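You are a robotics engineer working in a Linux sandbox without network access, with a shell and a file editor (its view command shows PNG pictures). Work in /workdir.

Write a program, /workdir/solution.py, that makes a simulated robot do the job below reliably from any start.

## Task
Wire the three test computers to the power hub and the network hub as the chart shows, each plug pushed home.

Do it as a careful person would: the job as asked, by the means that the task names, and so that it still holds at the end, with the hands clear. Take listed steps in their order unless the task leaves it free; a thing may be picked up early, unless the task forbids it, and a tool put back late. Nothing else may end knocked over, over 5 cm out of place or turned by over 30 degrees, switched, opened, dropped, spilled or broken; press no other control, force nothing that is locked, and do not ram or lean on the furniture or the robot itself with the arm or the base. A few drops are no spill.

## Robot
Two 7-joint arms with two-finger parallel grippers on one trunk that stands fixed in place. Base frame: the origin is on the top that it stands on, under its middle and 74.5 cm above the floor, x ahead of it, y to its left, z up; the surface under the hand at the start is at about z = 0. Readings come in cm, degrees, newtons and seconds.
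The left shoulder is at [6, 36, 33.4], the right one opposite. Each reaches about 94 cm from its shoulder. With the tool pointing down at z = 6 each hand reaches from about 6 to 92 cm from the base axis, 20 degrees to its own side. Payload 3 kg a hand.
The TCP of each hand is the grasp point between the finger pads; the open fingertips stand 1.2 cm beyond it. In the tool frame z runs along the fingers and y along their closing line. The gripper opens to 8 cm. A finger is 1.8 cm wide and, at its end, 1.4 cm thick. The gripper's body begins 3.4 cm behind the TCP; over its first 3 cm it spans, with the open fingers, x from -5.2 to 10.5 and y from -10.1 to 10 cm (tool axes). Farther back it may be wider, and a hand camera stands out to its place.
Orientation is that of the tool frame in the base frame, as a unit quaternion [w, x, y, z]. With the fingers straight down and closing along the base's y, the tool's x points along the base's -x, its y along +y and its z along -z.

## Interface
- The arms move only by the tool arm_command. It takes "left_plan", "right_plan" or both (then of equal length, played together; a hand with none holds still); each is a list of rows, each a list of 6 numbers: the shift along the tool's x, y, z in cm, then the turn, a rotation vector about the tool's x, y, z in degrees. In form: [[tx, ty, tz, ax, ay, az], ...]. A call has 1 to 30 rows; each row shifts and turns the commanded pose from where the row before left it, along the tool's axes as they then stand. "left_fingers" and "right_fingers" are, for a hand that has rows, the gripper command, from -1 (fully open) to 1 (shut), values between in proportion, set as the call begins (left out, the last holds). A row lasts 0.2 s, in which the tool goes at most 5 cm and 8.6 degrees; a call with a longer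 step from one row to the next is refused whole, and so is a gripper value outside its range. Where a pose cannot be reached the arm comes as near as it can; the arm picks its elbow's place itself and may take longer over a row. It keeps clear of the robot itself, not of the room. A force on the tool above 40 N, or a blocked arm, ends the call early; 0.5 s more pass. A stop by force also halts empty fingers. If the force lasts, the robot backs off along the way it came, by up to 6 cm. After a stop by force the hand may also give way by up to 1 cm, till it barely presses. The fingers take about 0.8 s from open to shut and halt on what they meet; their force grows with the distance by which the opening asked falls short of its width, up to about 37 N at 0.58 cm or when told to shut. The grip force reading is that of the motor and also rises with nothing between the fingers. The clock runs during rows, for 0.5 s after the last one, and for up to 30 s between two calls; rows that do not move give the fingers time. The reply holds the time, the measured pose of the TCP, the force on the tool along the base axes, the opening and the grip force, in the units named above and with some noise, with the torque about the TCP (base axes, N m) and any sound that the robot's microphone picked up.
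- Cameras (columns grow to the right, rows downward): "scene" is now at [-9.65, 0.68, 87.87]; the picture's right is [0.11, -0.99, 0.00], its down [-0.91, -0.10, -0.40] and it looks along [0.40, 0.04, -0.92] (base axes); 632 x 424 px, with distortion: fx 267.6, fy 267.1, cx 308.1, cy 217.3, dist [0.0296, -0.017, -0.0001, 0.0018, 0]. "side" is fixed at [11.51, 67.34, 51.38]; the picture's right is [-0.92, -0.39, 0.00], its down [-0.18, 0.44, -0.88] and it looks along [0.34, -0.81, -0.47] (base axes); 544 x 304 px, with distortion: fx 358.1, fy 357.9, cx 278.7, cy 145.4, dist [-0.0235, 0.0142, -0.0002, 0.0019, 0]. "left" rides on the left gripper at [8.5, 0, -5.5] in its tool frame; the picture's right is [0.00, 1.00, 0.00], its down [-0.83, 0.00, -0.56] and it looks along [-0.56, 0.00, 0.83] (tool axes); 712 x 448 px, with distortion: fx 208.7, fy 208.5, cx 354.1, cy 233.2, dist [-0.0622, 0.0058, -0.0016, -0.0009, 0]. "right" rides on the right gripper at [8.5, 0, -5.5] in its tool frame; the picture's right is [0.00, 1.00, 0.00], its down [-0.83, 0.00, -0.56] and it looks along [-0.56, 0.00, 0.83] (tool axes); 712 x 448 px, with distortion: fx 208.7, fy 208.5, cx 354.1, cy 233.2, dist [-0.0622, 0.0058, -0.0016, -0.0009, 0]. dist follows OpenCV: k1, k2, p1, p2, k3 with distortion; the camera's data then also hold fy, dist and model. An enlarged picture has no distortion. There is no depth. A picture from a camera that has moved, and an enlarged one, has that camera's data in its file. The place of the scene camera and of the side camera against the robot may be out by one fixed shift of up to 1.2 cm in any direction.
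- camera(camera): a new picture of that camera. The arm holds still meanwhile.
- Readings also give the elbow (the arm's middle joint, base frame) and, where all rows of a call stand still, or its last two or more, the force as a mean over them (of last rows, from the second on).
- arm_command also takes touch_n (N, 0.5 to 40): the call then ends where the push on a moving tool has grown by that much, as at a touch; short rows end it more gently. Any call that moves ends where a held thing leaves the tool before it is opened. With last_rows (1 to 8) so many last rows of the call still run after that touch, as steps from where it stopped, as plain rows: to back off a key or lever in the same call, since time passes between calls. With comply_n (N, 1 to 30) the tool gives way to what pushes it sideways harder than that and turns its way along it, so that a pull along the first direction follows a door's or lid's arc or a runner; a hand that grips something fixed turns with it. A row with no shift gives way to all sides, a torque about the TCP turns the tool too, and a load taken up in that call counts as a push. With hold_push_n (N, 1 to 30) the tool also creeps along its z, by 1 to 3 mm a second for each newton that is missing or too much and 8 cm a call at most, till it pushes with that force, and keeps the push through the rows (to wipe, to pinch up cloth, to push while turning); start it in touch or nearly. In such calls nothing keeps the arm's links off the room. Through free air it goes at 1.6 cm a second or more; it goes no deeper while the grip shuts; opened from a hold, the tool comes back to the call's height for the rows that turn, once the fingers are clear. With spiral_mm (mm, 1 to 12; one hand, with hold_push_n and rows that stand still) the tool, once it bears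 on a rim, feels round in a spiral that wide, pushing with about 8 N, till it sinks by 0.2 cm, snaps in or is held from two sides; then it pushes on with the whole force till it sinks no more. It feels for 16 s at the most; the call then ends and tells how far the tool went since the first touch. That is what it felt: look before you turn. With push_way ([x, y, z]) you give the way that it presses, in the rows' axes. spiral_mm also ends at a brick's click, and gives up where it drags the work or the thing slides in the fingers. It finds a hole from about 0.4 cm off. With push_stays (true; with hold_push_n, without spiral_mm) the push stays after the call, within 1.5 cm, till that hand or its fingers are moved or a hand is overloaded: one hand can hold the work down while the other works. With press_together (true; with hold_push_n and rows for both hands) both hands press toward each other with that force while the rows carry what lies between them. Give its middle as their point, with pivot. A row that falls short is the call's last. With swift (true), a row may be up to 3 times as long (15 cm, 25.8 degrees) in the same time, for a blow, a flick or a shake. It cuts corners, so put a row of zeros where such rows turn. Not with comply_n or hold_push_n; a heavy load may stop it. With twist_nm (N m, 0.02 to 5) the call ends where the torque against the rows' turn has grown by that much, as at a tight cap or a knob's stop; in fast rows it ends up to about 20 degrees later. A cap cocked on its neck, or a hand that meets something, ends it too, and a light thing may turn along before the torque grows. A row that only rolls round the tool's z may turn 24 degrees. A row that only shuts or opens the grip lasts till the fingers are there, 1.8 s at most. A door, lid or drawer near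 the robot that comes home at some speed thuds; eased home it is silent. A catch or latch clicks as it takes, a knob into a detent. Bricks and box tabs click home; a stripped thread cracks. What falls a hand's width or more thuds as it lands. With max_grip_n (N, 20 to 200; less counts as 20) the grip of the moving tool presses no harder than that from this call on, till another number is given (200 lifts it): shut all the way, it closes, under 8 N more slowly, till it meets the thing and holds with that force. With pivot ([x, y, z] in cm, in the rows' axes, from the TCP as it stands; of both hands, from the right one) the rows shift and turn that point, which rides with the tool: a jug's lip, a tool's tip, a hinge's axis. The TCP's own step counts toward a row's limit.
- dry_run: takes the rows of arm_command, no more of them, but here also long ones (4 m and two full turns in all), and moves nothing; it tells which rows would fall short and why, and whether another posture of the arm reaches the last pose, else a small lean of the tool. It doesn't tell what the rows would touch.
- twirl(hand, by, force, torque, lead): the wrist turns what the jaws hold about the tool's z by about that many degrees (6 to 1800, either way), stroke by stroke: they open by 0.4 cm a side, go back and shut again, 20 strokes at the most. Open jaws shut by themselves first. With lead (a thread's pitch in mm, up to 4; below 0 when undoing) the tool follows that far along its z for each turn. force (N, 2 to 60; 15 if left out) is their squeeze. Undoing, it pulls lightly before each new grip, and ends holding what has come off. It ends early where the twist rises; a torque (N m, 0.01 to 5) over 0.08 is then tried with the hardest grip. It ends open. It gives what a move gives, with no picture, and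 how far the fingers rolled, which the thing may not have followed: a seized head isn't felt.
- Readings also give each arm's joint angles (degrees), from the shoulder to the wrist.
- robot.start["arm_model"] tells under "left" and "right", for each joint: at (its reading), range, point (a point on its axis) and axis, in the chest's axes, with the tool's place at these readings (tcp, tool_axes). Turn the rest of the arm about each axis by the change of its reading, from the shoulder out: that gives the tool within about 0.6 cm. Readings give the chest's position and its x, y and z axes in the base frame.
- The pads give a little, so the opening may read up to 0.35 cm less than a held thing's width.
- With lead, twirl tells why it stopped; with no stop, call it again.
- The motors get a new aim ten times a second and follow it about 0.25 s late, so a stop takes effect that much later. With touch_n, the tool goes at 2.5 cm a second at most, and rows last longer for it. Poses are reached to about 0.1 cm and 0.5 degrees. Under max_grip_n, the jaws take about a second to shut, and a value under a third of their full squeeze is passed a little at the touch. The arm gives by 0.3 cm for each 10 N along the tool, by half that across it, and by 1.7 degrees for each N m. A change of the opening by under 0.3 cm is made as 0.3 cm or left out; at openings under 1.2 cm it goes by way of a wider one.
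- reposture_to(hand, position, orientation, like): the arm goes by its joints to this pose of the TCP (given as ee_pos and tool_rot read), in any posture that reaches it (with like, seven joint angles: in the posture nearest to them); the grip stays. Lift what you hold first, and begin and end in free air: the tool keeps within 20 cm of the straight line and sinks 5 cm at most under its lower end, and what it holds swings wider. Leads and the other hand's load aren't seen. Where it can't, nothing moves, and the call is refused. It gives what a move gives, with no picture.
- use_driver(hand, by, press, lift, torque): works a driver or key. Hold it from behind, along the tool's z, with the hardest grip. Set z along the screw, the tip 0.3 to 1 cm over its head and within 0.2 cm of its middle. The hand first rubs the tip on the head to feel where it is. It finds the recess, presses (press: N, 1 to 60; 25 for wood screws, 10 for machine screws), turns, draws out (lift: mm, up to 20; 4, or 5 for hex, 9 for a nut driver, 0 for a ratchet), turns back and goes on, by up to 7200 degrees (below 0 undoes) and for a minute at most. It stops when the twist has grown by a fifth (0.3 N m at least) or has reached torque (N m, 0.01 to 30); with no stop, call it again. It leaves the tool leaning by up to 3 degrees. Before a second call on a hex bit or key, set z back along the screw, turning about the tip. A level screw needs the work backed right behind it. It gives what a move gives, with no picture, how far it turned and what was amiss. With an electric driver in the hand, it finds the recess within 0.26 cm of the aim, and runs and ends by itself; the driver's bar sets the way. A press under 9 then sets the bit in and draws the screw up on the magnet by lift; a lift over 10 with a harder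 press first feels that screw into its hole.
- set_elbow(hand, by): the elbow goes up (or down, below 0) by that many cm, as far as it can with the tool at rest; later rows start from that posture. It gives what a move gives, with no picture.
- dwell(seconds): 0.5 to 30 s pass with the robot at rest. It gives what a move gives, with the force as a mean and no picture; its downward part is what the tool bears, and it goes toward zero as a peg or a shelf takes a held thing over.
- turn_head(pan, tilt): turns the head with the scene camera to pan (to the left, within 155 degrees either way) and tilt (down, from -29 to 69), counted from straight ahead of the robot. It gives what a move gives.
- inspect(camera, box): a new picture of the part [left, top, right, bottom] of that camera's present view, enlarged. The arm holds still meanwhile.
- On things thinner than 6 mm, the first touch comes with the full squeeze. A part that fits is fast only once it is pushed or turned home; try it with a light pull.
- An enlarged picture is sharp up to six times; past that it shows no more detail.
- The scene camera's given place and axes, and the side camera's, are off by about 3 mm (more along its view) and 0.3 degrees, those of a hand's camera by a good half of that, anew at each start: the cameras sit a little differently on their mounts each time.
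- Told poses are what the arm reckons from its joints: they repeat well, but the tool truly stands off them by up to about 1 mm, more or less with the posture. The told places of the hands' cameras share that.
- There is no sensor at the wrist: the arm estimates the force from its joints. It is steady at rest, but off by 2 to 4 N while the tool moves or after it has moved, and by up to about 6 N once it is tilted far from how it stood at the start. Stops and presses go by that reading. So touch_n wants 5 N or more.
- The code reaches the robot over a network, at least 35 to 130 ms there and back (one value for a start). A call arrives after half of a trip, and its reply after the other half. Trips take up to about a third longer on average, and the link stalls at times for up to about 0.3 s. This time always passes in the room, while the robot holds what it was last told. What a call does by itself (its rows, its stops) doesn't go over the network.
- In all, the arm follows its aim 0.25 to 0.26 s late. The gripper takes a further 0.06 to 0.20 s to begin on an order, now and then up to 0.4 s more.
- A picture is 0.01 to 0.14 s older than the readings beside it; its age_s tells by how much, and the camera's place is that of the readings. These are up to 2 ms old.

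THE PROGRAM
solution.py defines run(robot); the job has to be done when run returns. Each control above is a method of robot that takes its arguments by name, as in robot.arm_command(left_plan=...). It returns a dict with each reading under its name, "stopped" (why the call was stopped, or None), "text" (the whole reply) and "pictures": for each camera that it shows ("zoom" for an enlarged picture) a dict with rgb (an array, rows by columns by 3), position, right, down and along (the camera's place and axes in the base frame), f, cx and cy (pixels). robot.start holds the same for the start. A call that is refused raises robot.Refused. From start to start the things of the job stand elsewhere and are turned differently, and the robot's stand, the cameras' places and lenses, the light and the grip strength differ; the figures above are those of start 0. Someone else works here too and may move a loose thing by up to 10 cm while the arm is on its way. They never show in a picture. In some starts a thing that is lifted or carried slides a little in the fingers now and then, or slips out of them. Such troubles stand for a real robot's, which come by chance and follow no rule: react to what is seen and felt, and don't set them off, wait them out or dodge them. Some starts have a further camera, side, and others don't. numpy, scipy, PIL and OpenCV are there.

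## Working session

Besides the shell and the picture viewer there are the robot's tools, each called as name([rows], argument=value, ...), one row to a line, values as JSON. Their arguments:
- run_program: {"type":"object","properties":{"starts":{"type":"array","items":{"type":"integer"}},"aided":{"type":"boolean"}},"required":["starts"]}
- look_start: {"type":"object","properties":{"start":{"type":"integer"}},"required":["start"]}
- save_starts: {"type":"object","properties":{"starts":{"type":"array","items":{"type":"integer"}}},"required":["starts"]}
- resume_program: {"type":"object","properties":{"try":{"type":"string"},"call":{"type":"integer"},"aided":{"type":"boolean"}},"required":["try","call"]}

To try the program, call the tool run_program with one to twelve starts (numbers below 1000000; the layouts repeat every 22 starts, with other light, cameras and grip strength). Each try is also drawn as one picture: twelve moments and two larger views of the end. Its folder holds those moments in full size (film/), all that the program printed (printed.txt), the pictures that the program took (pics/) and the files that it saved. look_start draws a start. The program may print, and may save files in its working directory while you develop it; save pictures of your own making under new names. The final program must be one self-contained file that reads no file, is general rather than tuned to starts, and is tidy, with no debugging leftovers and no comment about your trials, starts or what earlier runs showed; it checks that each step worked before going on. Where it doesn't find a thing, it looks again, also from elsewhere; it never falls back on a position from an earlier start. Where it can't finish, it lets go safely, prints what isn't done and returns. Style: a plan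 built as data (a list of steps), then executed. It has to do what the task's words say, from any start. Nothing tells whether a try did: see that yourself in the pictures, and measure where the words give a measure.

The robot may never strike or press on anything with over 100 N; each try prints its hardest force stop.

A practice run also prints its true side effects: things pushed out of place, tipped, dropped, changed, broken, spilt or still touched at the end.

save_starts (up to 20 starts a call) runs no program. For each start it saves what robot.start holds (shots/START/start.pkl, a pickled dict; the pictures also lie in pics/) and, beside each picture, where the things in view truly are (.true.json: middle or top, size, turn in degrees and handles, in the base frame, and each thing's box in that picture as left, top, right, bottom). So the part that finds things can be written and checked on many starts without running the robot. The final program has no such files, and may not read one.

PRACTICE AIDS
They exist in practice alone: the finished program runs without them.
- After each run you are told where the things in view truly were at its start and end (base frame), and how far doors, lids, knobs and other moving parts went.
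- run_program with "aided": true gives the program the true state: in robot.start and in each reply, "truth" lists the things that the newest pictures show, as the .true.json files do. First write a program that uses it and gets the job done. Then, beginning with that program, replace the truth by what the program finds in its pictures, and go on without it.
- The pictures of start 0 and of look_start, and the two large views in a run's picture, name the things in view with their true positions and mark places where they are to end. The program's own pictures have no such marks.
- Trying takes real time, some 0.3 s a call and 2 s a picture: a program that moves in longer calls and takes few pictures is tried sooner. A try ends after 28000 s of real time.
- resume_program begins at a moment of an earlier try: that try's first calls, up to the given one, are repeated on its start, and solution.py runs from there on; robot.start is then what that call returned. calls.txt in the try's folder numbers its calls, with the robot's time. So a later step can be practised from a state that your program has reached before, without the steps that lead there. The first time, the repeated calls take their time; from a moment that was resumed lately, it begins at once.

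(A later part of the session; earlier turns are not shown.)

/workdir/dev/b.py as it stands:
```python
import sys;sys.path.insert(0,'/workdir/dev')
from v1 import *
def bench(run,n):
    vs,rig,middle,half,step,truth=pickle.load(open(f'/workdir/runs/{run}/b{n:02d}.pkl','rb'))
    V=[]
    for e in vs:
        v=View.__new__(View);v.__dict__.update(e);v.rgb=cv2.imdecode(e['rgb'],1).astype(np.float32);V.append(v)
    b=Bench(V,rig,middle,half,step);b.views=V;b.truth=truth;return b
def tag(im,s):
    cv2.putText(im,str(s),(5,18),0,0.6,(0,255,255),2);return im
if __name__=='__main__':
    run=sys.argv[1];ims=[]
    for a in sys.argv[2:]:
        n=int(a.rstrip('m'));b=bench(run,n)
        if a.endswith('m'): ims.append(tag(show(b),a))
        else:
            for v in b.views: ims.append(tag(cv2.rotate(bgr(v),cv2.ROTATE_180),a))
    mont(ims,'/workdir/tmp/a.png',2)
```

```bash
cd /workdir; cat dev/parts/50_grasp.py
```

```text
# ------------------------------------------------------------------ where the hand fits

FINGER, TRAVEL_Z, SWEEP_LIFT, LOOK_GAP = 1.45, 7.4, 1.22, 1.6
HEAD_POST = np.array([-10.0, 0.0])
ROBOT_FEET = ((0.0, 0.0, 6.5), (4.0, 36.0, 12.0), (4.0, -36.0, 12.0))
NEAREST, ROOMY = 6.8, 9.0
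HAND_UNDERSIDE = np.concatenate([block([-2.15, 0.0, 2.15], np.linspace(-10.3, 10.3, 21), [-3.4]),
                                 block([-2.15, 2.15], np.linspace(-10.3, 10.3, 11), [-5.5]),
                                 block([-5.4, -4.1, -2.9], [-1.9, 0.0, 1.9], [-4.4, -6.0]),
                                 block([7.5, 9.6], [-1.7, 0.0, 1.7], [-5.1]), block([11.0], [-1.7, 1.7], [-7.0])])
FINGER_OUTLINE = np.concatenate([block([-0.9, 0.9], [0.0, FINGER], [1.2, 0.3, -0.5, -1.0]),
                                 block([-1.05, 1.05], [2.7], [-2.1])])


class Room:
    """What a hand has to keep clear of, and where its arm can go next, or after it has passed through some poses."""

    def __init__(self, hand, seated, loops, via=()):
        self.rig, self.arm, self.unreached = hand.rig, hand.arm, hand.unreached
        self.seats, self.loops = [socket.y for socket in seated], list(loops.values())
        self.joints, self.pose = hand.joints, hand.aim
        if via:
            self.joints, self.pose = self.arm.follow(self.joints, [self.pose, *via])[-1], via[-1]

    def top(self, points):
        """The height to keep above: over the rig, its rail, the plugs in it, what stands beside the work, and the robot."""
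        x, y, _ = np.moveaxis(in_rig(self.rig, points), -1, 0)
        top = np.where(np.abs(y) > 45, np.inf, np.where(np.abs(y) > 36, 3.6, 0.0))
        for foot_x, foot_y, radius in ROBOT_FEET:
            top[np.hypot(points[:, 0] - foot_x, points[:, 1] - foot_y) < radius] = np.inf
        top = np.maximum(top, 2.4 * ((x > -1.0) & (np.abs(y) < RIG_HALF + 3)))
        for seat in self.seats:
            top = np.maximum(top, 5.0 * (np.abs(y - seat) < np.interp(x, [-7.0, -6.0, -3.0], [0.0, 0.7, 1.1])))
        return np.maximum(top, (BOX_TOP + 0.25) * ((x > -0.35) & (np.abs(y) < RIG_HALF + 0.4)))

    def clears(self, pose, opening):
        axes, finger = pose.axes, FINGER_OUTLINE + [0, opening / 2, 0]
        points = pose.place + np.concatenate([HAND_UNDERSIDE, finger, finger * [1, -1, 1]]) @ axes.T
        return bool((points[:, 2] > self.top(points)).all() and points[:len(HAND_UNDERSIDE), 2].min() > 1.5
                    and abs(in_rig(self.rig, pose.place - FLANGE * axes[:, 2])[1]) < 39)

    def admits(self, pose, opening):
        return self.arm.may_reach(pose) and self.clears(pose, opening)

    def retreat(self, pose):
        """The way up from the work to where the hand may turn and travel freely, toward the middle of its reach."""
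        reach = at_height(pose.place - self.arm.shoulder, 0.0)
        shift, pitch = (-2 * unit(reach), pose.pitch) if np.linalg.norm(reach) > 60 else (2 * heading(self.rig[3]), -10.0)
        way = pose.at(TRAVEL_Z + 2), Pose(at_height(pose.place + shift, 20.0), pose.yaw, pitch)
        return [step for step in way if step.place[2] > pose.place[2] + 0.5]

    def passes(self, *poses):
        """Whether the arm can go through poses and up again, clear of its stops, the head's post and the side wall."""
        if any(np.linalg.norm(pose.place - other.place) < 4 and abs(pose.yaw - other.yaw) < 45
               for pose in poses for other in self.unreached):
            return False
        course = self.arm.follow(self.joints, [self.pose, *poses, *self.retreat(poses[-1])])
        elbows = np.array([self.arm.frames(joints)[2][3] for joints in course[::2]])
        return (self.arm.within_range(course) and in_rig(self.rig, elbows)[:, 1].min() > -37.5
                and np.linalg.norm(elbows[:, :2] - HEAD_POST, axis=1).min() > 17)


class Clutter:
    """All that lies round some plugs of a lead and their cables: rigid is the other plugs, soft is the cables."""

    def __init__(self, bench, *plugs):
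        self.bench, self.own, others = bench, bench.maps[plugs[0].colour], bench.others(plugs[0].colour)
        same = self.own
        for plug in plugs:
            forward = heading(plug.yaw)[:2]
            width = max(plug.width, SHAPES[plug.kind].width) + 0.45
            width += 0.9 * abs((plug.xy - bench.eye[:2]) @ heading(plug.yaw + 90)[:2]) / bench.eye[2]
            same = same * (1 - np.maximum(bench.stroke(plug.xy + np.outer([-1.1, 1.7], forward), width),
                                          bench.stroke(np.concatenate([[plug.xy], plug.cable[:40]]), 0.9)))
            others = others * (1 - bench.stroke(plug.xy + np.outer([1.5, 2.1], forward), width))
        self.rigid = np.zeros_like(same)
        for other in bench.plugs:
            if other.score > 0.55 and other.width > 0.8 and all(np.linalg.norm(other.xy - plug.xy) > 0.9 for plug in plugs):
                self.rigid = np.maximum(self.rigid, self.outline(other))
        self.soft = (smoothstep(np.maximum(same, others), 0.35, 0.7) * (1 - self.rigid)).astype(np.float32)

    def outline(self, plug):
        shape = SHAPES[plug.kind]
        front, half = BODY / 2 + shape.tip, shape.width / 2
        corners = np.array([[front, half], [front, -half], [-1.3, -half], [-1.9, 0.0], [-1.3, half]])
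        corners = np.round(self.bench.pixels(plug.xy + spun(corners, np.array(plug.yaw)))).astype(np.int32)
        return cv2.fillPoly(np.zeros(self.bench.seen.shape, np.float32), [corners], 1.0)

    def area(self, image, xy, yaw, xs, ys):
        """How many square cm of a map lie in a pair of strips, one on each side of a heading."""
        across = np.linspace(*ys, max(int((ys[1] - ys[0]) / 0.15), 2))
        grid = patch_of(np.linspace(*xs, int((xs[1] - xs[0]) / 0.2)), np.concatenate([across, -across]))
        share = self.bench.at(image, np.asarray(xy)[..., None, :] + spun(grid, np.array(yaw))).mean(-1)
        return 2 * (xs[1] - xs[0]) * (ys[1] - ys[0]) * share

    def hindrance(self, xy, yaw, opening):
        """How much is in the way of fingers that come down either side of a point."""
        inner, outer = opening / 2, opening / 2 + FINGER
        strips = ((self.rigid, 25.0, (0.0, outer + 0.15)), (self.rigid, 1.0, (outer, outer + 0.6)),
                  (self.soft, 1.8, (0.0, inner)), (self.soft, 0.7, (inner, outer + 0.1)))
        return sum(weight * self.area(image, xy, yaw, (-1.15, 1.0), ys) for image, weight, ys in strips)


# ------------------------------------------------------------------ taking a plug

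Hold = namedtuple("Hold", "behind xy yaw width most_skew most_lift")
Grasp = namedtuple("Grasp", "cost hold yaw pitch roll opening backward direct entry leave", defaults=[False, None, None])
BODY_GRIPS, PITCHES, ROLLS = (0.0, 0.7), (4, 12, 20, -4, -10, -16, -22, -30), (0, 5, 10)


def roll_lift(roll, opening):
    """How much higher rolled fingers take a plug, since the lower one has to stay off the bench."""
    return (opening / 2 + FINGER - 0.7) * abs(np.sin(np.radians(roll)))


def finger_pose(xy, yaw, pitch, roll=0.0, opening=0.0):
    """The pose with the fingertips just off the bench and their pads either side of a point."""
    lean = np.radians(pitch)
    above = 1.2 * np.cos(lean) + 0.87 * abs(np.sin(lean)) - 0.43 + roll_lift(roll, opening)
    axis = at_height(xy, 0.55 + 0.7 * abs(np.sin(np.radians(roll))))
    return Pose(axis + turn(yaw, 0.0, roll) @ [-0.15 - 0.95 * np.tan(lean), 0.0, above], yaw, pitch, roll)


def grasp_pose(grasp):
    return finger_pose(grasp.hold.xy, grasp.yaw, grasp.pitch, grasp.roll, grasp.opening)


def planned_grip(kind, pitch, behind, lift=0.0):
    """A grip is where a plug's middle is ahead of the TCP and above it, and the hand's pitch against the plug."""
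    ahead, _, above = [behind, 0.0, SHAPES[kind].height / 2 - lift] - finger_pose(np.zeros(2), 0.0, pitch).place
    return np.array([ahead, above, pitch])


def pushing_pose(rig, socket, grip, depth, tilt=0.0):
    """The pose that puts the tip of a held plug so deep into a socket."""
    to_tip = [grip[0] + BODY / 2 + SHAPES[socket.kind].tip, 0.0, grip[1]]
    return Pose(on_rig(rig, [depth, socket.y, 0.0]) - turn(rig[3], tilt) @ to_tip, rig[3], grip[2] + tilt)


def holds_on(plug, kind):
    """The places at which the fingers can take a plug: its body, its relief and the cable behind it."""
    forward, width = heading(plug.yaw)[:2], max(plug.width, SHAPES[kind].width)
    most_skew, most_lift = {"patch": (30.0, 0.45), "flat": (24.0, 0.33), "round": (24.0, 0.2)}[kind]
    holds = [Hold(behind, plug.xy - behind * forward, plug.yaw, width, most_skew, most_lift) for behind in BODY_GRIPS]
    holds.append(Hold(TAIL + 0.2, plug.xy - (TAIL + 0.2) * forward, plug.yaw, 0.7, 30.0, 0.17))
    return holds + [Hold(TAIL + 0.5 * k, plug.cable[k], yaw_of(plug.cable[k - 2] - plug.cable[k + 2]), CABLE, 36.0, 0.0)
                    for k in (2, 4, 6, 9, 12, *range(14, 35, 2)) if k < len(plug.cable) - 2]


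def choose_entry(clutter, room, xy, pose, opening):
    """Where shut fingers come down beside the cables that cross a point, to sweep them aside; None if none do."""
    if clutter.area(clutter.soft, xy, pose.yaw, (-1.4, 1.2), (0.0, opening / 2 + 0.6)) < 0.04:
        return None
    offsets = patch_of(*[np.arange(-4.5, 4.6, 0.3)] * 2)
    shifts = spun(offsets, np.array(pose.yaw))
    costs = (4 * clutter.area(clutter.soft, xy + shifts, pose.yaw, (-1.25, 1.1), (0.0, FINGER + 0.15))
             + 0.15 * np.linalg.norm(offsets, axis=1) + 0.15 * np.maximum(-offsets[:, 0], 0))
    entries = (pose.moved([*shift, SWEEP_LIFT]) for shift in shifts[np.argsort(costs)])
    return next((entry for entry in entries if room.admits(entry, 0.0)), None)


def choose_leave(clutter, room, plug, pose, entry, opening):
    """The low pose to which a plug is drawn back, out from under cables, before it is lifted.

    None if it lies open, or if the fingers would pull along a cable that crosses behind them.
    """
    leave = pose.moved(0.5 * UP - 3.0 * heading(plug.yaw))
    way = (leave.place - (entry or pose).place)[:2]
    covered = clutter.area(clutter.soft, plug.xy, plug.yaw, (-1.4, 3.0), (0.0, 1.6)) > 0.04
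    barred = clutter.area(clutter.soft, leave.place[:2], yaw_of(way), (0.3 - np.linalg.norm(way), 0.9), (0.0, 1.0)) > 0.25
    return leave if covered and not barred and room.admits(leave, opening) else None


def ways_to_take(clutter, room, holds, failures):
    """All grasps on some holds, each with the trouble that it promises in itself."""
    for hold in holds:
        thin = hold.behind > TAIL
        trouble = 2.5 * sum(np.linalg.norm(hold.xy - failure) < 0.9 for failure in failures)
        if thin:
            trouble += 8 * (1 - clutter.bench.at(clutter.own, hold.xy + patch_of(*[[-0.1, 0, 0.1]] * 2)).max())
            trouble += 6 * sum(smoothstep(abs(within([loop], [hold.xy])), 2.2, 1.0) for loop in room.loops)
        for skew, half_turns in itertools.product(np.linspace(-1, 1, 7) * hold.most_skew, (-2, -1, 0, 1, 2)):
            yaw, backward = hold.yaw + skew + 180 * half_turns, half_turns % 2 == 1
            pitches = [pitch for pitch in PITCHES if room.arm.may_reach(finger_pose(hold.xy, yaw, pitch))]
            for narrow, play in enumerate((1.6, 0.9) if thin else (0.85, 0.55)) if pitches else ():
                opening = hold.width / np.cos(np.radians(skew)) + 1.8 * abs(np.tan(np.radians(skew))) + play
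                cost = (trouble + (skew / 24) ** 2 + 0.6 * narrow + 1.5 * backward
                        + (1 + 2 * thin) * clutter.hindrance(hold.xy, yaw, opening))
                for pitch, roll in itertools.product(pitches, ROLLS):
                    if roll_lift(roll, opening) <= hold.most_lift:
                        yield Grasp(float(cost + 3 * roll_lift(roll, opening)), hold, yaw, pitch,
                                    -roll * np.sign(wrap(yaw - room.rig[3])), opening, backward)


def first_workable(clutter, room, grasps, leave_from, onward):
    """The cheapest grasp that hand and arm can carry out, with how it is entered and left.

    leave_from(pose, entry, opening) gives the low pose to go to first, if any; onward(grasp) lists the later poses.
    """
    barred = set()
    for grasp in sorted(grasps, key=lambda grasp: grasp.cost):
        pose, sort = grasp_pose(grasp), (grasp.hold.behind // 3, grasp.yaw // 15, grasp.pitch, grasp.direct)
        if sort not in barred and room.clears(pose, grasp.opening):
            entry = choose_entry(clutter, room, grasp.hold.xy, pose, grasp.opening)
            leave = leave_from(pose, entry, grasp.opening)
            path = [pose.at(TRAVEL_Z + 1), entry or pose, pose, leave or pose, (leave or pose).at(TRAVEL_Z), *onward(grasp)]
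            if room.clears(leave or pose, grasp.opening) and room.passes(*path):
                return grasp._replace(entry=entry, leave=leave)
            barred.add(sort)
    return None


def choose_grasp(bench, room, plug, socket, failures, droop):
    """The best way to take a plug: by its body, ready for its socket, or else anywhere that lets it be moved.

    droop is how far its nose is expected to point down.
    """
    clutter, shape, grasps = Clutter(bench, plug), SHAPES[socket.kind], []
    grips = {(behind, pitch): planned_grip(socket.kind, pitch + droop, behind)
             for behind, pitch in itertools.product(BODY_GRIPS, PITCHES)}
    ready = {key for key, grip in grips.items() if room.admits(pushing_pose(room.rig, socket, grip, shape.tip), shape.width)}
    for grasp in ways_to_take(clutter, room, [hold for hold in holds_on(plug, socket.kind) if hold.behind < 11], failures):
        behind = grasp.hold.behind
        direct = (behind, grasp.pitch) in ready and not grasp.backward
        cost = grasp.cost + 0.02 * abs(grasp.pitch + droop - 4) + (0.6 * behind if direct else 3.5 + 0.25 * behind)
        grasps.append(grasp._replace(cost=cost, direct=direct))

    def onward(grasp):
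        if not grasp.direct:
            return []
        before, home = (pushing_pose(room.rig, socket, grips[grasp.hold.behind, grasp.pitch], depth)
                        for depth in (-LOOK_GAP, 1.5))
        return [before.at(TRAVEL_Z), before, home]

    return first_workable(clutter, room, grasps, functools.partial(choose_leave, clutter, room, plug), onward)


def choose_drag(bench, room, plug, costs, motion, failures):
    """The best way to take the cable behind a plug and move it along the bench.

    costs(hold) tells how ill a hold suits, and motion(pose) where the hand is to go from a pose.
    """
    clutter = Clutter(bench, plug)
    holds = [hold for hold in holds_on(plug, plug.kind) if hold.behind > TAIL + 1 and costs(hold) < 4]
    grasps = [grasp._replace(cost=grasp.cost + 0.02 * abs(grasp.pitch - 4) + costs(grasp.hold))
              for grasp in ways_to_take(clutter, room, holds, failures)]
    return first_workable(clutter, room, [grasp for grasp in grasps if grasp.cost < 6],
                          lambda pose, *_: motion(pose).moved(0.5 * UP), lambda _: [])


def choose_draw(bench, room, plug, shift, failures):
    """How to take a lead, best at its fold, and draw it along."""
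    return choose_drag(bench, room, plug, lambda hold: min(0.5 * abs(hold.behind - TAIL - CABLE_LENGTH / 2), 1.5),
                       lambda pose: pose.moved(shift), failures)


def way_back(bench, lead):
    """The shift that takes a lead well clear of the rig, or None where it lies far enough or would only run into others."""
    depth = min(depth_of(bench.rig, plug.xy) for plug in lead)
    if depth > NEAREST:
        return None
    clutter, inward, options = Clutter(bench, *lead), 0.6 * across_of(bench.rig, middle_of(lead)), []
    for angle in np.arange(-45.0, 46.0, 7.5):
        shift = (depth - ROOMY) / np.cos(np.radians(angle)) * heading(bench.rig[3] + angle)
        met = sum(clutter.area(3 * clutter.rigid + clutter.soft, plug.xy + np.outer([0.3, 0.65, 1.0], shift[:2]),
                               plug.yaw, (-2.3, 2.5), (0.0, 1.8)).max() for plug in lead)
        options.append((met + 0.012 * abs(angle - inward), shift))
    cost, shift = min(options, key=lambda option: option[0])
    return shift if cost < 1.2 or depth < 3.0 else None


def choose_fetch(bench, room, plug, failures):
    """How to take the cable of a plug that can't be made out and pull it into the open, without straining its other end."""
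    shift = 7.0 * unit(unit(at_height(plug.cable[16] - plug.xy, 0.0)) - heading(bench.rig[3]))

    def costs(hold):
        strain = np.linalg.norm(hold.xy + shift[:2] - plug.partner.tail) + hold.behind - CABLE_LENGTH + 2
        return 0.2 * abs(hold.behind - 8) + 2 * max(strain, 0.0)

    return choose_drag(bench, room, plug, costs, lambda pose: pose.moved(shift), failures)


def choose_swing(bench, room, plug, side, failures):
    """How to take a lead behind the hung wires and get one plug out from under them: back, and to a side."""
    clutter, fold, options = Clutter(bench, plug), plug.cable[32], []
    front = np.array([plug.xy, plug.xy + BODY * heading(plug.yaw)[:2], *plug.cable[:13:3]])

    def swung(points, angle, back):
        return fold + spun(points - fold + back * unit(plug.cable[14] - plug.xy), np.array(angle))

    def motion(pose):
        place = swung(pose.place[None, :2], *best)[0]
        return pose._replace(place=at_height(place, pose.place[2]), yaw=pose.yaw + best[0])

    for angle, back in itertools.product(np.arange(-60.0, 61.0, 6.0), (0.0, 2.0, 4.0, 6.0, 8.0)):
        moved, yaw = swung(front, angle, back), plug.yaw + angle
        options.append((0.03 * abs(angle) - 0.01 * side * angle + 0.15 * back
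                        + np.interp(within(room.loops, moved), [-3.0, -1.8, 8.0], [0.0, 0.5, 12.0])
                        + 0.5 * max(9 - depth_of(bench.rig, moved[0]), 0.0) + 0.02 * max(abs(wrap(yaw - bench.rig[3])) - 65, 0)
                        + clutter.area(2 * clutter.rigid + 0.5 * clutter.soft, moved[0], yaw, (-2.5, 3.0), (0.0, 3.0)),
                        angle, back))
    best = min(options)[1:]
    if not any(best):
        return None
    return choose_drag(bench, room, plug, lambda hold: 0.15 * hold.behind + max(within(room.loops, [hold.xy]) + 2.5, 0.0),
                       motion, failures)


def choose_rest(bench, room, plug, grasp, socket, side, pitches, failures):
    """The pose at which to let go so that a plug lies free, turned toward the rig, on that side of its other end.

    The stiff cable should be drawn out on the way, since it rises in an arch when it is pushed together. The hand
    should stay within the loops of the hung cables that lie over it, or it drags them along. Where only one arm
    reaches the socket, the plug must not lie too near that arm's shoulder.
    """
    rig, clutter, held, behind = bench.rig, Clutter(bench, plug), room.pose, grasp.hold.behind
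    facing = held.yaw + 180 * grasp.backward
    over = [loop for loop in room.loops if within([loop], [held.place[:2]]) > -1.5]
    spots = patch_of(np.arange(-20.0, -6.9, 1.0), np.arange(-30.0, 29.1, 1.0))
    xy = rig[:2] + spots @ turn(rig[3])[:2, :2].T
    gap, options = side * (spots[:, 1] - across_of(rig, plug.partner.xy)), []
    goal = on_rig(rig, [0.0, socket.y, 0.0])[:2]
    near, far = sorted(room.arm.shoulder[:2] * [[1, 1], [1, -1]], key=lambda shoulder: np.linalg.norm(goal - shoulder))
    cramped = np.maximum(29 - np.linalg.norm(xy - near, axis=1), 0) * (np.linalg.norm(goal - far) > 78)
    for outward in (0.0, 20.0, 40.0, side * wrap(facing - rig[3])):
        yaw = rig[3] + side * outward
        holds = xy - behind * heading(yaw)[:2]
        span, shift = np.linalg.norm(holds - plug.partner.tail, axis=1), holds - held.place[:2]
        pushed = (10 * (heading(yaw) - heading(facing))[:2] - shift) @ heading(facing)[:2]
        costs = (2.5 * clutter.area(clutter.rigid, xy, yaw, (-2.5, 3.5), (0.0, 3.6))
                 + 0.6 * clutter.area(clutter.soft, xy, yaw, (-2.0, 3.0), (0.0, 2.8))
                 + clutter.area(clutter.rigid + 0.3 * clutter.soft, xy, yaw, (-2.0 - max(behind, 3), -2.0), (0.0, 2.2))
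                 + 0.15 * np.linalg.norm(shift, axis=1) + 0.35 * np.maximum(pushed, 0)
                 + np.interp(spots[:, 0], [-20, -10, -7], [1.2, 0.0, 2.0]) + 1.5 * cramped
                 + 0.02 * np.abs(outward - np.clip(2.5 * (gap - 4), 0, 35)) + 0.03 * max(abs(outward) - 45, 0)
                 + 0.5 * np.maximum(4 - gap, 0) + 0.1 * np.maximum(16 - span, 0) + 2 * np.maximum(span + behind - 26, 0)
                 + sum(3.0 * (np.linalg.norm(xy - place, axis=1) < 2.5) for place in failures)
                 + sum(np.array([max(1 - within([loop], [hold]), 0.0) for hold in holds]) for loop in over))
        options += [(cost + 0.5 * rank, hold, held.yaw + wrap(yaw - facing), pitch)
                    for cost, hold in zip(costs, holds) for rank, pitch in enumerate(pitches)]
    rests = (finger_pose(*option[1:]) for option in sorted(options, key=lambda option: option[0]))
    rests = itertools.islice((rest for rest in rests if room.admits(rest, 2.5)), 150)
    return next((rest for rest in rests if room.passes(rest.at(4.0), rest)), None)
```

```bash
cd /workdir; cat tmp/t9.py dev/f.py; cat dev/build.sh; ls dev tmp | head -120; ls runs | tail -20
```

```text
import sys;sys.path.insert(0,'/workdir/dev')
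from f import *
import glob
def rn(l): return glob.glob(f'/workdir/runs/02[23]_start{66+l}')[0].split('/')[-1]
for l in map(int,sys.argv[1:]):
    b=bench(rn(l),1);j=job_for(rn(l),b.rig);L=j.free_leads(b)
    Y=lambda l:across_of(b.rig,middle_of(l))
    L.sort(key=lambda x:-Y(x));nm={x:(x[0].colour[:3] if x[0].colour!='black' else 'K%d'%(i+1)) for i,x in enumerate(L)}
    out=[]
    for x in L:
        d=min(depth_of(b.rig,p.xy) for p in x)
        if d<NEAREST:
            s=way_back(b,x);g=None
            if s is not None:
                g=[choose_draw(b,j.room_for(h),p,s,[]) for h in j.hands for p in x];g=[q.cost for q in g if q]
            out.append('%s d%.1f %s %s'%(nm[x],d,None if s is None else np.round(s[:2],1),g and '%.1f'%min(g)))
    t=time.process_time();o=order_wires(b,{},j.wires,L)
    print(l,' '.join(nm[min(L,key=lambda x:np.linalg.norm(middle_of(x)-n))]+('>'+w.sockets[0].name[-1] if w.colour=='black' else '') for w,n in o),'%.1f'%(time.process_time()-t),'|',' ; '.join(out))
import sys,re,time;sys.path.insert(0,'/workdir/dev')
from b import *
class FR:
    def __init__(s,i): s.start=pickle.load(open(f'/workdir/shots/{i%22}/start.pkl','rb'))
def job_for(run,rig,seated=()):
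    j=Job(FR(int(run.split('start')[1])));j.seated={SOCKETS[n]:c for n,c in seated}
    S=SOCKETS;j.wires=[Wire(c,(S[a],S[b])) for c,a,b in (('black','POWER 1','red 5 V'),('black','POWER 2','yellow 5 V'),('black','POWER 3','blue 5 V'),('red','red NET','NETWORK 1'),('yellow','yellow NET','NETWORK 2'),('blue','blue NET','NETWORK 3'))]
    for h in j.hands:
        h.rig=rig;p=j.lookout(h);q=h.arm.follow(h.joints,[h.aim,p,p,p])[-1]
        q=np.array(h.arm.upright(p,q));q=h.arm.follow(q,[p]*8)[-1];h.joints=q;h.aim=p
    j.hand=j.hands[1];return j
def G(x):
    if not x: return None
    p=grasp_pose(x);return 'G(%s y%.0f p%.0f r%.0f o%.1f b%.1f%s%s c%.1f)'%(np.round(p.place,1),*p[1:],x.opening,x.hold.behind,' back' if x.backward else '',' direct' if x.direct else '',x.cost)+(' in' if x.entry else '')+(' leave' if x.leave else '')
#!/bin/bash
cd /workdir; if [ "$1" = final ]; then cat dev/parts/*.py > solution.py; else cat dev/parts/*.py dev/harness.py $@ > solution.py; fi; python -m py_compile solution.py && wc -l solution.py
dev:
b.py
base.py
build.sh
e.py
ed.py
exp1.py
exp10.py
exp2.py
exp3.py
exp4.py
exp5.py
exp6.py
exp7.py
exp8.py
exp9.py
exphead.py
f.py
g.py
h.py
h2.py
h3.py
harness.py
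k2.py
kin.py
lay.py
lay2.py
log.txt
m.py
mock.py
p.py
parts
q.py
s.py
t.py
u.py
v1.py
w.py
z.py

tmp:
a.png
a1.png
a2.png
b.png
c.png
c.py
e.py
f1.py
f2.py
f3.py
f4.py
g.png
k3.py
k4.py
k5.py
k6.py
l1.py
m_left0.png
m_left1.png
m_left2.png
m_right0.png
m_right1.png
m_right2.png
m_scene0.png
m_scene1.png
m_scene2.png
mont.py
o1.txt
o2.txt
ortho.py
parts_013
parts_018
parts_v21
parts_v22
parts_v23
snag.py
t1.py
t10.py
t11.py
t12.py
t13.py
t14.py
t15.py
t2.py
t3.py
t4.py
t5.py
t6.py
t7.py
t8.py
t9.py
tab.py
030_start53
030_start54
030_start56
030_start57
030_start61
030_start62
030_start63
030_start65
031_start62
032_start62
033_start62
034_start100
034_start102
034_start104
034_start106
034_start128
034_start150
035_start106
036_start106
036_start128
```

```bash
cd /workdir; cat dev/s.py dev/q.py dev/harness.py; sed -n 283,300p dev/parts/80_job.py; python dev/s.py 036 | head -80
```

```text
import sys,re,glob
for pat in sys.argv[1:]:
  for d in sorted(glob.glob(f'/workdir/runs/{pat}*')):
    L=open(d+'/log.txt').read().split('\n');print('==',d.split('/')[-1],open(d+'/printed.txt').read().strip()[-200:].replace('\n',' '))
    n={'in':0,'sweep':0,'roll':0,'spiral':0};look='';t='';stops=[];sp=0
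    for l in L:
        s=re.sub(r'\s+',' ',l.strip()).replace('[ ','[').replace(' ]',']')
        if 'chosen' in s: look=s.split('chosen ')[1];stops=[];sp=0
        if 'touch [' in s: stops.append(s.split('touch ')[1].split()[-1].rstrip(']'))
        if 'pick_up' in s: n['sweep']+=' in[' in look;n['roll']+=not re.search(' r-?0 ',look)
        if 'spiral#' in s: n['spiral']+=1;sp+=1;continue
        if 'push_in' in s and 'True' in s:
            n['in']+=1
            if sp: print(' ',s.split()[0],'spirals',sp,'|',look)
        if 'connect' in s: t=s.split('-> ')[1]
        if re.search('pick_up -> False|put_down|push_in.*False|unroll',s): print(' ',s[:70],*stops[-1:],'|',look)
        elif re.search(r'pop|snag|blocked|limit|connect.*False|press_home|elbow|jump|regrip|squared|seat.*False|tip_over|ABORT|None\)|thud|error|choose_end -> None|calibrate.*False|left the',s) and 'plan_wiring' not in s: print(' ',s[:170])
    print('  ',n,t)
import sys,re;sys.path.insert(0,'/workdir/dev')
from b import *
# montage of the surveys of a run: q.py run first count [every]
run=sys.argv[1];first=int(sys.argv[2]);count=int(sys.argv[3])
L=open(f'/workdir/runs/{run}/log.txt').read().split('\n')
S=[];cur=None
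for l in L:
    m=re.search(r'#(\d+) loose_leads B(\d+)',l)
    if m and (not S or S[-1][0]!=int(m[2])): S.append([int(m[2]),'#'+m[1],None])
    m=re.search(r'chosen <(\w+) \w+ \[\s*([-\d.]+)\s+([-\d.]+)\s*\] y(\S+).*G\(.* b(\S+)',l)
    if m and S: S[-1][2]=(float(m[2]),float(m[3]));S[-1][1]+=' b'+m[5]
    for k,t in (('pick_up -> False',' miss'),('put_down',' put'),('pop',' POP')):
        if k in l and S and 'seats' not in l: S[-1][1]+=t
    m=re.search(r'push_in (.*) -> (\w)',l)
    if m: S[-1][1]+=' '+m[1].replace('NETWORK','N').replace('POWER','P')+('' if m[2]=='T' else ' FAIL')
ims=[]
for n,t,xy in S[first:first+count]:
    b=bench(run,n);rgb=b.rgb.copy()
    im=np.clip(rgb*np.array([95,125,150]),0,255).astype(np.uint8)[...,::-1].copy();im[~b.seen]=30
    if xy: cv2.circle(im,tuple(b.pixels(np.array(xy)).astype(int)),26,(0,255,0),1,cv2.LINE_AA)
    im=cv2.resize(im[25:335,90:770],None,fx=.68,fy=.68,interpolation=cv2.INTER_AREA)
    cv2.putText(im,f'B{n} {t}',(4,im.shape[0]-6),0,0.45,(255,255,255),1,cv2.LINE_AA);ims.append(im)
mont(ims,'/workdir/tmp/a.png',3);print(len(S))


# ---- development harness
import pickle,time as _time
_LOG=open('log.txt','w');_N=[0];_S={'t':0,'truth':None,'n':0,'h':'right','q':{}}
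def _f(x):
    if isinstance(x,Plug): return '<%s %s %s y%.0f s%.2f w%.2f%s>'%(x.colour,x.kind,np.round(x.xy,1),x.yaw,x.score,x.width,' @'+x.socket.name if x.socket else ' pinned'*bool(x.pinned))
    if isinstance(x,Grasp): p=grasp_pose(x);return 'G(%s y%.0f p%.0f r%.0f o%.1f b%.1f%s%s c%.1f)'%(np.round(p.place,1),*p[1:],x.opening,x.hold.behind,' back' if x.backward else '',' direct' if x.direct else '',x.cost)+(' in'+str(np.round((x.entry.place-p.place)[:2],1)) if x.entry else '')+(' leave' if x.leave else '')
    if isinstance(x,Pose): return 'P(%s y%.0f p%.0f r%.0f)'%(np.round(x.place,1),*x[1:])
    if isinstance(x,Socket): return x.name
    if isinstance(x,Hand): return x.name
    if isinstance(x,End): return 'E(%s %s t%.1f %s)'%(_f(x.plug),x.socket.name,x.trouble,_f(x.hooked))
    if isinstance(x,Wire): return x.sockets[0].name+'-'+x.sockets[1].name
    if isinstance(x,Bench): return 'B%02d'%x.n
    if isinstance(x,(tuple,list)): return '('+' '.join(map(_f,x))+')'
    if isinstance(x,np.ndarray): return np.array2string(np.round(x,2),suppress_small=True)
    if isinstance(x,float): return '%.2f'%x
    return str(x)
def log(*a): print(*map(_f,a),file=_LOG,flush=True)
class Spy:
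    def __init__(s,r): s.r=r;s.start=r.start;s.Refused=r.Refused;s.n=0
    def __getattr__(s,n):
        def f(**k):
            o=getattr(s.r,n)(**k);s.n+=1;_S['n']=s.n
            h=_S['h']='left' if 'left_plan' in k or 'left' in (k.get('hand'),k.get('camera')) else 'right'
            if 'truth' in o: _S['truth']=o['truth']
            if h+'_wrist_force' not in o: return o
            _S['force']=o[h+'_wrist_force'];_S['torque']=o[h+'_ft_torque'];_S['t']=o['t'];p=np.array(o[h+'_ee_pos'])
            st=o.get('stopped')
            if st and not (o.get('heard')=='snap' and 'as was asked' in st): log('      stop#%d'%s.n,st.split('): ')[-1][:60].replace('the force on the tool changed by as much as was asked; the c','touch'),p)
            if 'spiral_mm' in k: log('      spiral#%d'%s.n,p)
            if o.get('heard'): log('      heard#%d'%s.n,o['heard'],p)
            if o['right_elbow'][1]<-44: log('      elbow',o['right_elbow'])
            return o
        return f
def _wrap(owner,name,args=lambda a:(),after=lambda a,r:(r,)):
    fn=getattr(owner,name) if owner else globals()[name]
    def g(*a,**k):
        r=fn(*a,**k);log('  #%d'%_S['n'],name,*args(a),'->',*after(a,r));return r
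    setattr(owner,name,g) if owner else globals().__setitem__(name,g)
_bi=Bench.__init__
def _keep(views): return [{**v.__dict__,'rgb':cv2.imencode('.png',v.rgb.astype(np.uint8))[1]} for v in views]
def _init(s,views,rig,middle,half,step=0.1):
    _bi(s,views,rig,middle,half,step);_N[0]+=1;s.n=_N[0]
    pickle.dump((_keep(views),rig,middle,half,step,_S['truth']),open('b%02d.pkl'%s.n,'wb'))
Bench.__init__=_init
_wrap(Job,'calibrate',lambda a:a[1:],lambda a,r:(r,a[1].rig,a[1].shift))
_wrap(Job,'plan_wiring')
_ce=Job.choose_end
def _ce2(s,*a):
    r=_ce(s,*a);log('  #%d'%_S['n'],*(('chosen',r[1],r[2],r[0].socket,s.hand) if r else ('choose_end -> None',)))
    if r and _S['truth']:
        T=[t for t in _S['truth'] if 'plug' in t['name'] and np.linalg.norm(np.array(t['centre'][:2])-r[1].xy)<1.2]
        if T: log('      truth',{k:v for k,v in T[0].items() if k not in('name','box','corners')})
    return r
Job.choose_end=_ce2
_mv=Hand.move
def _mv2(s,*poses,**k):
    q=s.arm.follow(s.joints,[s.aim,*poses])[-1];r=_mv(s,*poses,**k)
    e=np.linalg.norm(s.arm.frames(q)[2][3]-s.arm.frames(s.joints)[2][3])
    if not s.stopped and (e>3 or not r): log('      jump#%d'%_S['n'],r,e,np.round(q),np.round(s.joints),poses[-1])
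    return r
Hand.move=_mv2
_sh=sits_home
def sits_home(view,rig,socket):
    r=_sh(view,rig,socket);_N[0]+=1;log('      seat',_N[0],socket,r)
    pickle.dump((_keep([view]),rig,socket.name),open('s%02d.pkl'%_N[0],'wb'));return r
_mg=measure_grip
def measure_grip(views,kind,planned):
    r=_mg(views,kind,planned);_N[0]+=1
    pickle.dump((_keep(views),kind,planned,r),open('g%02d.pkl'%_N[0],'wb'))
    log('      grip' if r is planned else '      regrip',_N[0],planned,None if r is None else r-planned);return r
_pu=Job.pick_up
def _pu2(s,*a):
    k=len(s.seated);_S['idle']=_S.get('idle',0)+1 if k<=_S.get('best',-1) else 0;_S['best']=max(k,_S.get('best',-1))
    if _S['idle']>(9 if k else 10) or _S["t"]>1800: log('ABORT');raise SystemExit
    return _pu(s,*a)
Job.pick_up=_pu2
_wrap(Job,'tip_over',lambda a:a[1:])
_wd=Job.withdraw
def _wd2(s):
    n=_S['n'];_wd(s)
    if _S['n']-n>4: log('      snag#%d'%n,_S['n']-n)
Job.withdraw=_wd2
_wrap(Job,'press_home',lambda a:a[1:])
_wrap(Job,'check_seats',lambda a:a[1:],lambda a,r:(len(a[0].seated),))
_wrap(Job,'loose_leads',lambda a:a[1:])
_wrap(Job,'look_closely')
_wrap(Job,'loose_ends')
_wrap(None,'choose_grasp',lambda a:(a[0],'L' if a[1].arm.side>0 else 'R'))
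_wrap(None,'still_there',lambda a:a[:1])
_sf=Hand.set_fingers
def _sf2(s,o):
    _sf(s,o)
    if o==0: _S['w']=_S.get('w',[])+[s.gripped]
Hand.set_fingers=_sf2
_wrap(Job,'pick_up',after=lambda a,r:(r,_S.pop('w',[]),a[0].hand.tcp[2]-grasp_pose(a[2]).place[2]))
_sq=Job.square_up
def _sq2(s,*a):
    r=_sq(s,*a)
    if 'w' in _S: log('      squared',_S.pop('w'),r.roll)
    return r
Job.square_up=_sq2
_wrap(None,'choose_draw',lambda a:(a[0],'L' if a[1].arm.side>0 else 'R',a[2],a[3]))
_wrap(None,'choose_swing',lambda a:(a[0],'L' if a[1].arm.side>0 else 'R',a[2]),lambda a,r:(r,r and r.leave))
_wrap(None,'choose_fetch',lambda a:(a[0],'L' if a[1].arm.side>0 else 'R',a[2]),lambda a,r:(r,r and r.leave))
_wrap(Job,'put_down',lambda a:a[1:],lambda a,r:())
_wrap(Job,'push_in',lambda a:a[1:2])
_wrap(Job,'connect',lambda a:a[1:2],lambda a,r:(r,'t=%.0f cpu=%.0f'%(_S['t'],_time.process_time()),'\n'))
_run=run
def run(robot):
    try: _run(Spy(robot))
    except SystemExit: print('aborted')
                                               lambda room, plug: choose_draw(bench, room, plug, shift, self.failures))

    def fetch(self, bench, ends):
        """Pulls a plug that can't be made out into the open."""
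        return self.drag([end.plug for end in ends if not end.plug.score],
                         lambda room, plug: choose_fetch(bench, room, plug, self.failures))

    def unhook(self, bench, end):
        """Swings a plug out from under the hung wires if it would hook one of them."""
        side = np.sign(end.socket.y - across_of(self.rig, end.plug.xy))
        return end.hooked and self.drag([end.plug], lambda room, plug: choose_swing(bench, room, plug, side, self.failures))

    def make_room(self, bench, ends, misses):
        """Moves a lead whose loose ends can't be taken well where they lie; tells whether it set about it."""
        return (ends and self.unhook(bench, ends[0]) or len(ends) == 2 and self.draw_back(bench, [end.plug for end in ends])
                or misses > 0 and self.fetch(bench, ends))

    # -------------------------------------------------------------- one wire
== 036_start106 aborted
  regrip 9 [0.58 -0.97 -16.] [0.16 -0.2 0.32]
  regrip 21 [0.22 -0.82 4.] [-0.4 0.27 1.67]
  regrip 25 [0.22 -0.81 4.] [-0.41 0.11 0.02]
  jump#251 False 1.76 [72. 51. 2. 89. -11. 37. 16.] [72. 48. 2. 90. -11. 39. 16.] P([26.8 -31.5 2.9] y-65 p4 r5)
  jump#253 False 2.10 [72. 51. 1. 90. -11. 36. 17.] [72. 48. 2. 90. -11. 39. 16.] P([26.5 -31. 1.6] y-65 p4 r5)
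  jump#255 False 6.91 [68. 30. 6. 97. -5. 49. 10.] [71. 42. 3. 92. -10. 42. 15.] P([26.1 -29.7 20.] y-66 p4 r0)
  #256 pick_up -> False () 18.39 | <red patch [26.7 -31.2] y-45 s1.00 w1.54> G([26.5 -31. 1.6] y-65 p4 r5 o3.1 b0.0 direct c2.7) in[0.3 -0.5] NETWORK 1 left
  #276 put_down P([25.4 -31.2 1.4] y-20 p-4 r0) 4.00 -> | <red patch [26.7 -31.2] y-45 s1.00 w1.54> G([22.9 -27.4 1.4] y-30 p-4 r-0 o2.4 b5.3 c7.2) in[0.5 1.4] NETWORK 1 left
  #280 choose_end -> None
  #283 choose_end -> None
  jump#291 False 7.66 [40. 55. 45. 90. -31. 56. -100.] [60. 50. 18. 76. -11. 69. 19.] P([20. -30.1 8.4] y-192 p12 r0)
  #291 pick_up -> False () 9.71 | <red patch [19.7 -30.1] y168 s0.42 w0.43> G([20. -30.1 1.5] y-192 p12 r0 o2.2 b0.0 direct c0.2) red NET left
  #309 put_down P([31. -35. 1.5] y0 p14 r0) 7.40 -> | <red patch [29. -32.7] y-13 s0.95 w1.59> G([28.8 -32.7 1.4] y-13 p4 r-0 o2.4 b0.0 direct c0.0) NETWORK 1 left
  #313 choose_end -> None
  jump#331 False 8.30 [86. 35. -13. 90. -17. 59. 104.] [65. 45. 13. 84. -37. 59. 116.] P([29.3 -29.3 20.] y20 p22 r0)
  jump#332 False 6.04 [63. 35. 15. 90. -35. 64. 114.] [65. 45. 13. 84. -38. 59. 116.] P([29.1 -28.9 20.] y20 p22 r0)
  jump#333 False 6.04 [63. 35. 15. 90. -35. 64. 114.] [65. 45. 13. 84. -38. 59. 116.] P([29.1 -28.9 20.] y20 p22 r0)
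  snag#328 5
  #333 put_down P([29.9 -31.2 1.6] y20 p22 r0) 7.40 -> | <red patch [31.7 -34.9] y-11 s1.00 w1.40> G([31.4 -34.9 1.5] y-11 p12 r-0 o2.2 b0.0 direct c0.2) red NET left
  jump#334 False 23.53 [32. 4. 26. 109. 19. 82. 53.] [65. 45. 13. 84. -38. 59. 116.] P([28.8 -12. 36.4] y0 p-25 r0)
  #368 put_down P([20.4 -25. 1.6] y0 p-22 r0) 4.00 -> | <red patch [31. -29.] y11 s0.96 w1.49> G([21.1 -29.7 1.6] y-22 p-22 r-0 o2.0 b10.3 c7.1) in[0.1 0.3] red NET left
  jump#417 True 7.21 [63. 46. 19. 73. -18. 61. 44.] [44. 57. 52. 70. -47. 70. 56.] P([25.5 -37.2 20.] y-40 p4 r0)
  #417 put_down P([26. -39.1 1.4] y-40 p4 r0) 4.00 -> | <red patch [26.9 -30.] y-42 s1.00 w1.60> G([23.5 -27. 1.4] y-28 p4 r-0 o2.4 b4.3 c6.2) in[0.4 1.5] NETWORK 1 left
  ABORT
   {'in': 8, 'sweep': 7, 'roll': 4, 'spiral': 0} True t=427 cpu=49
== 036_start128 aborted
  regrip 25 [0.22 -0.94 4.] [-0.34 0.08 1.55]
  regrip 37 [0.35 -1.28 12.] [0.21 -0.2 1.19]
  #239 spirals 1 | <black flat [32.7 7.6] y47 s0.92 w1.70> G([32.3 7.5 1.7] y39 p12 r-5 o2.8 b0.0 direct c0.8) POWER 1 right
  regrip 41 [0.22 -1.17 4.] [0.01 0.15 9.29]
  #269 spirals 1 | <red patch [27.1 -30.8] y-42 s1.00 w1.45> G([27. -30.6 1.6] y-62 p4 r5 o3.0 b0.0 direct c2.1) in[0.3 -0.5] NETWORK 1 left
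  jump#285 False 7.79 [82. 38. -6. 111. -16. 29. 91.] [80. 52. -7. 84. -9. 46. 101.] P([22.8 -24. 4.] y0 p12 r0)
  jump#288 False 0.89 [80. 52. -7. 84. -9. 45. 101.] [80. 54. -7. 83. -9. 45. 101.] P([27.9 -31.5 3.8] y20 p12 r0)
  jump#290 True 8.78 [81. 33. -8. 91. -9. 57. 99.] [48. 38. 33. 90. -36. 64. 114.] P([27.3 -29.6 20.] y20 p12 r0)
  #290 put_down P([22.8 -24. 1.5] y0 p12 r0) 4.00 -> | <red patch [33.4 -26.4] y80 s0.84 w1.39> G([30.7 -35.6 1.5] y30 p12 r0 o2.7 b9.3 c10.7) in[0.2 -0.3] red NET left
  jump#306 False 4.89 [76. 37. -2. 112. -5. 31. 99.] [74. 46. -2. 95. -4. 39. 96.] P([23.5 -22.6 4.] y20 p4 r0)
  jump#307 True 11.84 [75. 49. -2. 94. -4. 37. 96.] [43. 57. 35. 91. -47. 48. 119.] P([26.5 -28.5 1.5] y19 p4 r0)
  jump#309 False 1.58 [42. 55. 36. 93. -46. 49. 118.] [43. 57. 35. 91. -47. 48. 119.] P([26.5 -28.5 3.8] y19 p4 r0)
  snag#308 5
  #313 put_down P([23.5 -22.6 1.4] y20 p4 r0) 4.00 -> 9.6 | <red patch [36.7 -26.7] y47 s0.75 w0.05> G([28.8 -33.6 1.4] y18 p4 r0 o2.4 b10.3 c8.3) in[0.2 -0.6] red NET left
  #331 pick_up -> False (0.07) 18.58 | <red patch [36.6 -26.1] y41 s0.78 w0.80> G([30.9 -30.4 1.5] y23 p12 r0 o1.7 b6.8 c8.7) in[0.6 0.9] red NET left
  jump#346 False 7.16 [87. 39. -11. 111. -10. 28. 87.] [84. 51. -13. 87. -3. 45. 99.] P([22.8 -24. 4.] y0 p12 r0)
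  jump#349 False 0.89 [85. 51. -13. 87. -3. 44. 99.] [84. 53. -13. 87. -3. 42. 100.] P([27.8 -30.7 3.8] y21 p12 r0)
  jump#351 False 11.77 [87. 32. -15. 94. -5. 56. 98.] [84. 53. -13. 87. -3. 42. 100.] P([27.1 -28.7 20.] y21 p12 r0)
  jump#352 False 11.79 [87. 32. -15. 94. -5. 56. 98.] [84. 53. -13. 87. -3. 42. 100.] P([27.1 -28.7 20.] y21 p12 r0)
  jump#353 False 11.78 [87. 32. -15. 94. -5. 56. 98.] [84. 53. -13. 87. -3. 42. 100.] P([27.1 -28.7 20.] y21 p12 r0)
  snag#348 5
  #353 put_down P([22.8 -24. 1.5] y0 p12 r0) 4.00 -> | <red patch [36.2 -26.6] y58 s0.80 w0.34> G([30.9 -34.7 1.5] y34 p12 r0 o2.1 b9.3 c9.9) in[0.5 -0.7] red NET left
  jump#354 False 22.05 [65. 16. -9. 92. 23. 87. 52.] [84. 53. -13. 87. -3. 42. 100.] P([31.8 -18. 36.4] y0 p-25 r0)
  heard#355 pop [31.8 -18.02 36.36]
  seat 59 blue NET False
  seat 61 NETWORK 3 False
  #376 press_home NETWORK 3 -> None
  #383 press_home blue NET -> None
  #383 connect red NET-NETWORK 1 -> False t=654 cpu=70
  jump#429 True 6.32 [95. 54. -29. 79. 14. 55. 101.] [77. 50. -4. 79. -10. 55. 113.] P([29.1 -32.1 8.4] y33 p12 r0)
  jump#438 False 6.68 [77. 38. -1. 111. -22. 30. 95.] [78. 50. -5. 87. -12. 45. 109.] P([22.8 -24. 4.] y0 p12 r0)
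  snag#440 5
  #445 put_down P([22.8 -24. 1.5] y0 p12 r0) 4.00 -> 11.12 | <red patch [36.5 -26.] y41 s0.77 w1.10> G([29.1 -32.1 1.5] y33 p12 r0 o1.3 b9.3 c9.3) in[0.7 -1.] red NET left
  jump#463 True 5.22 [80. 36. -7. 86. -8. 61. 106.] [60. 38. 18. 85. -25. 64. 116.] P([28.8 -30.3 20.] y29 p12 r0)
  #463 pick_up -> False (0.07) 18.54 1.8 | <red patch [36.5 -25.6] y45 s0.89 w1.35> G([29.4 -32.2 1.5] y29 p12 r0 o1.7 b9.3 c9.7) in[0.5 -1.5] red NET left
  #481 pick_up -> False (0.07) 18.53 | <red patch [36.5 -25.5] y43 s0.91 w1.30> G([30. -31.2 1.5] y28 p12 r0 o1.7 b8.3 c11.9) in[-0. 1.3] red NET left
  #496 pick_up -> False (0.07) 18.45 1.81 | <red patch [36.5 -25.6] y42 s0.89 w1.35> G([31.2 -30.3 1.5] y21 p12 r0 o2.1 b6.8 c11.6) in[-0.1 0.3] red NET left
  snag#513 8
  #521 put_down P([29.1 -26.6 1.5] y40 p12 r0) 4.00 -> 11.03 | <red patch [36.4 -25.3] y42 s0.96 w1.35> G([32.2 -28.9 1.5] y6 p12 r0 o2.7 b5.3 c14.0) in[0.1 -0.6] red NET left
  #526 look_closely -> (B92 None)
  #527 choose_end -> None
  ABORT
   {'in': 10, 'sweep': 10, 'roll': 4, 'spiral': 2} True t=724 cpu=77
```

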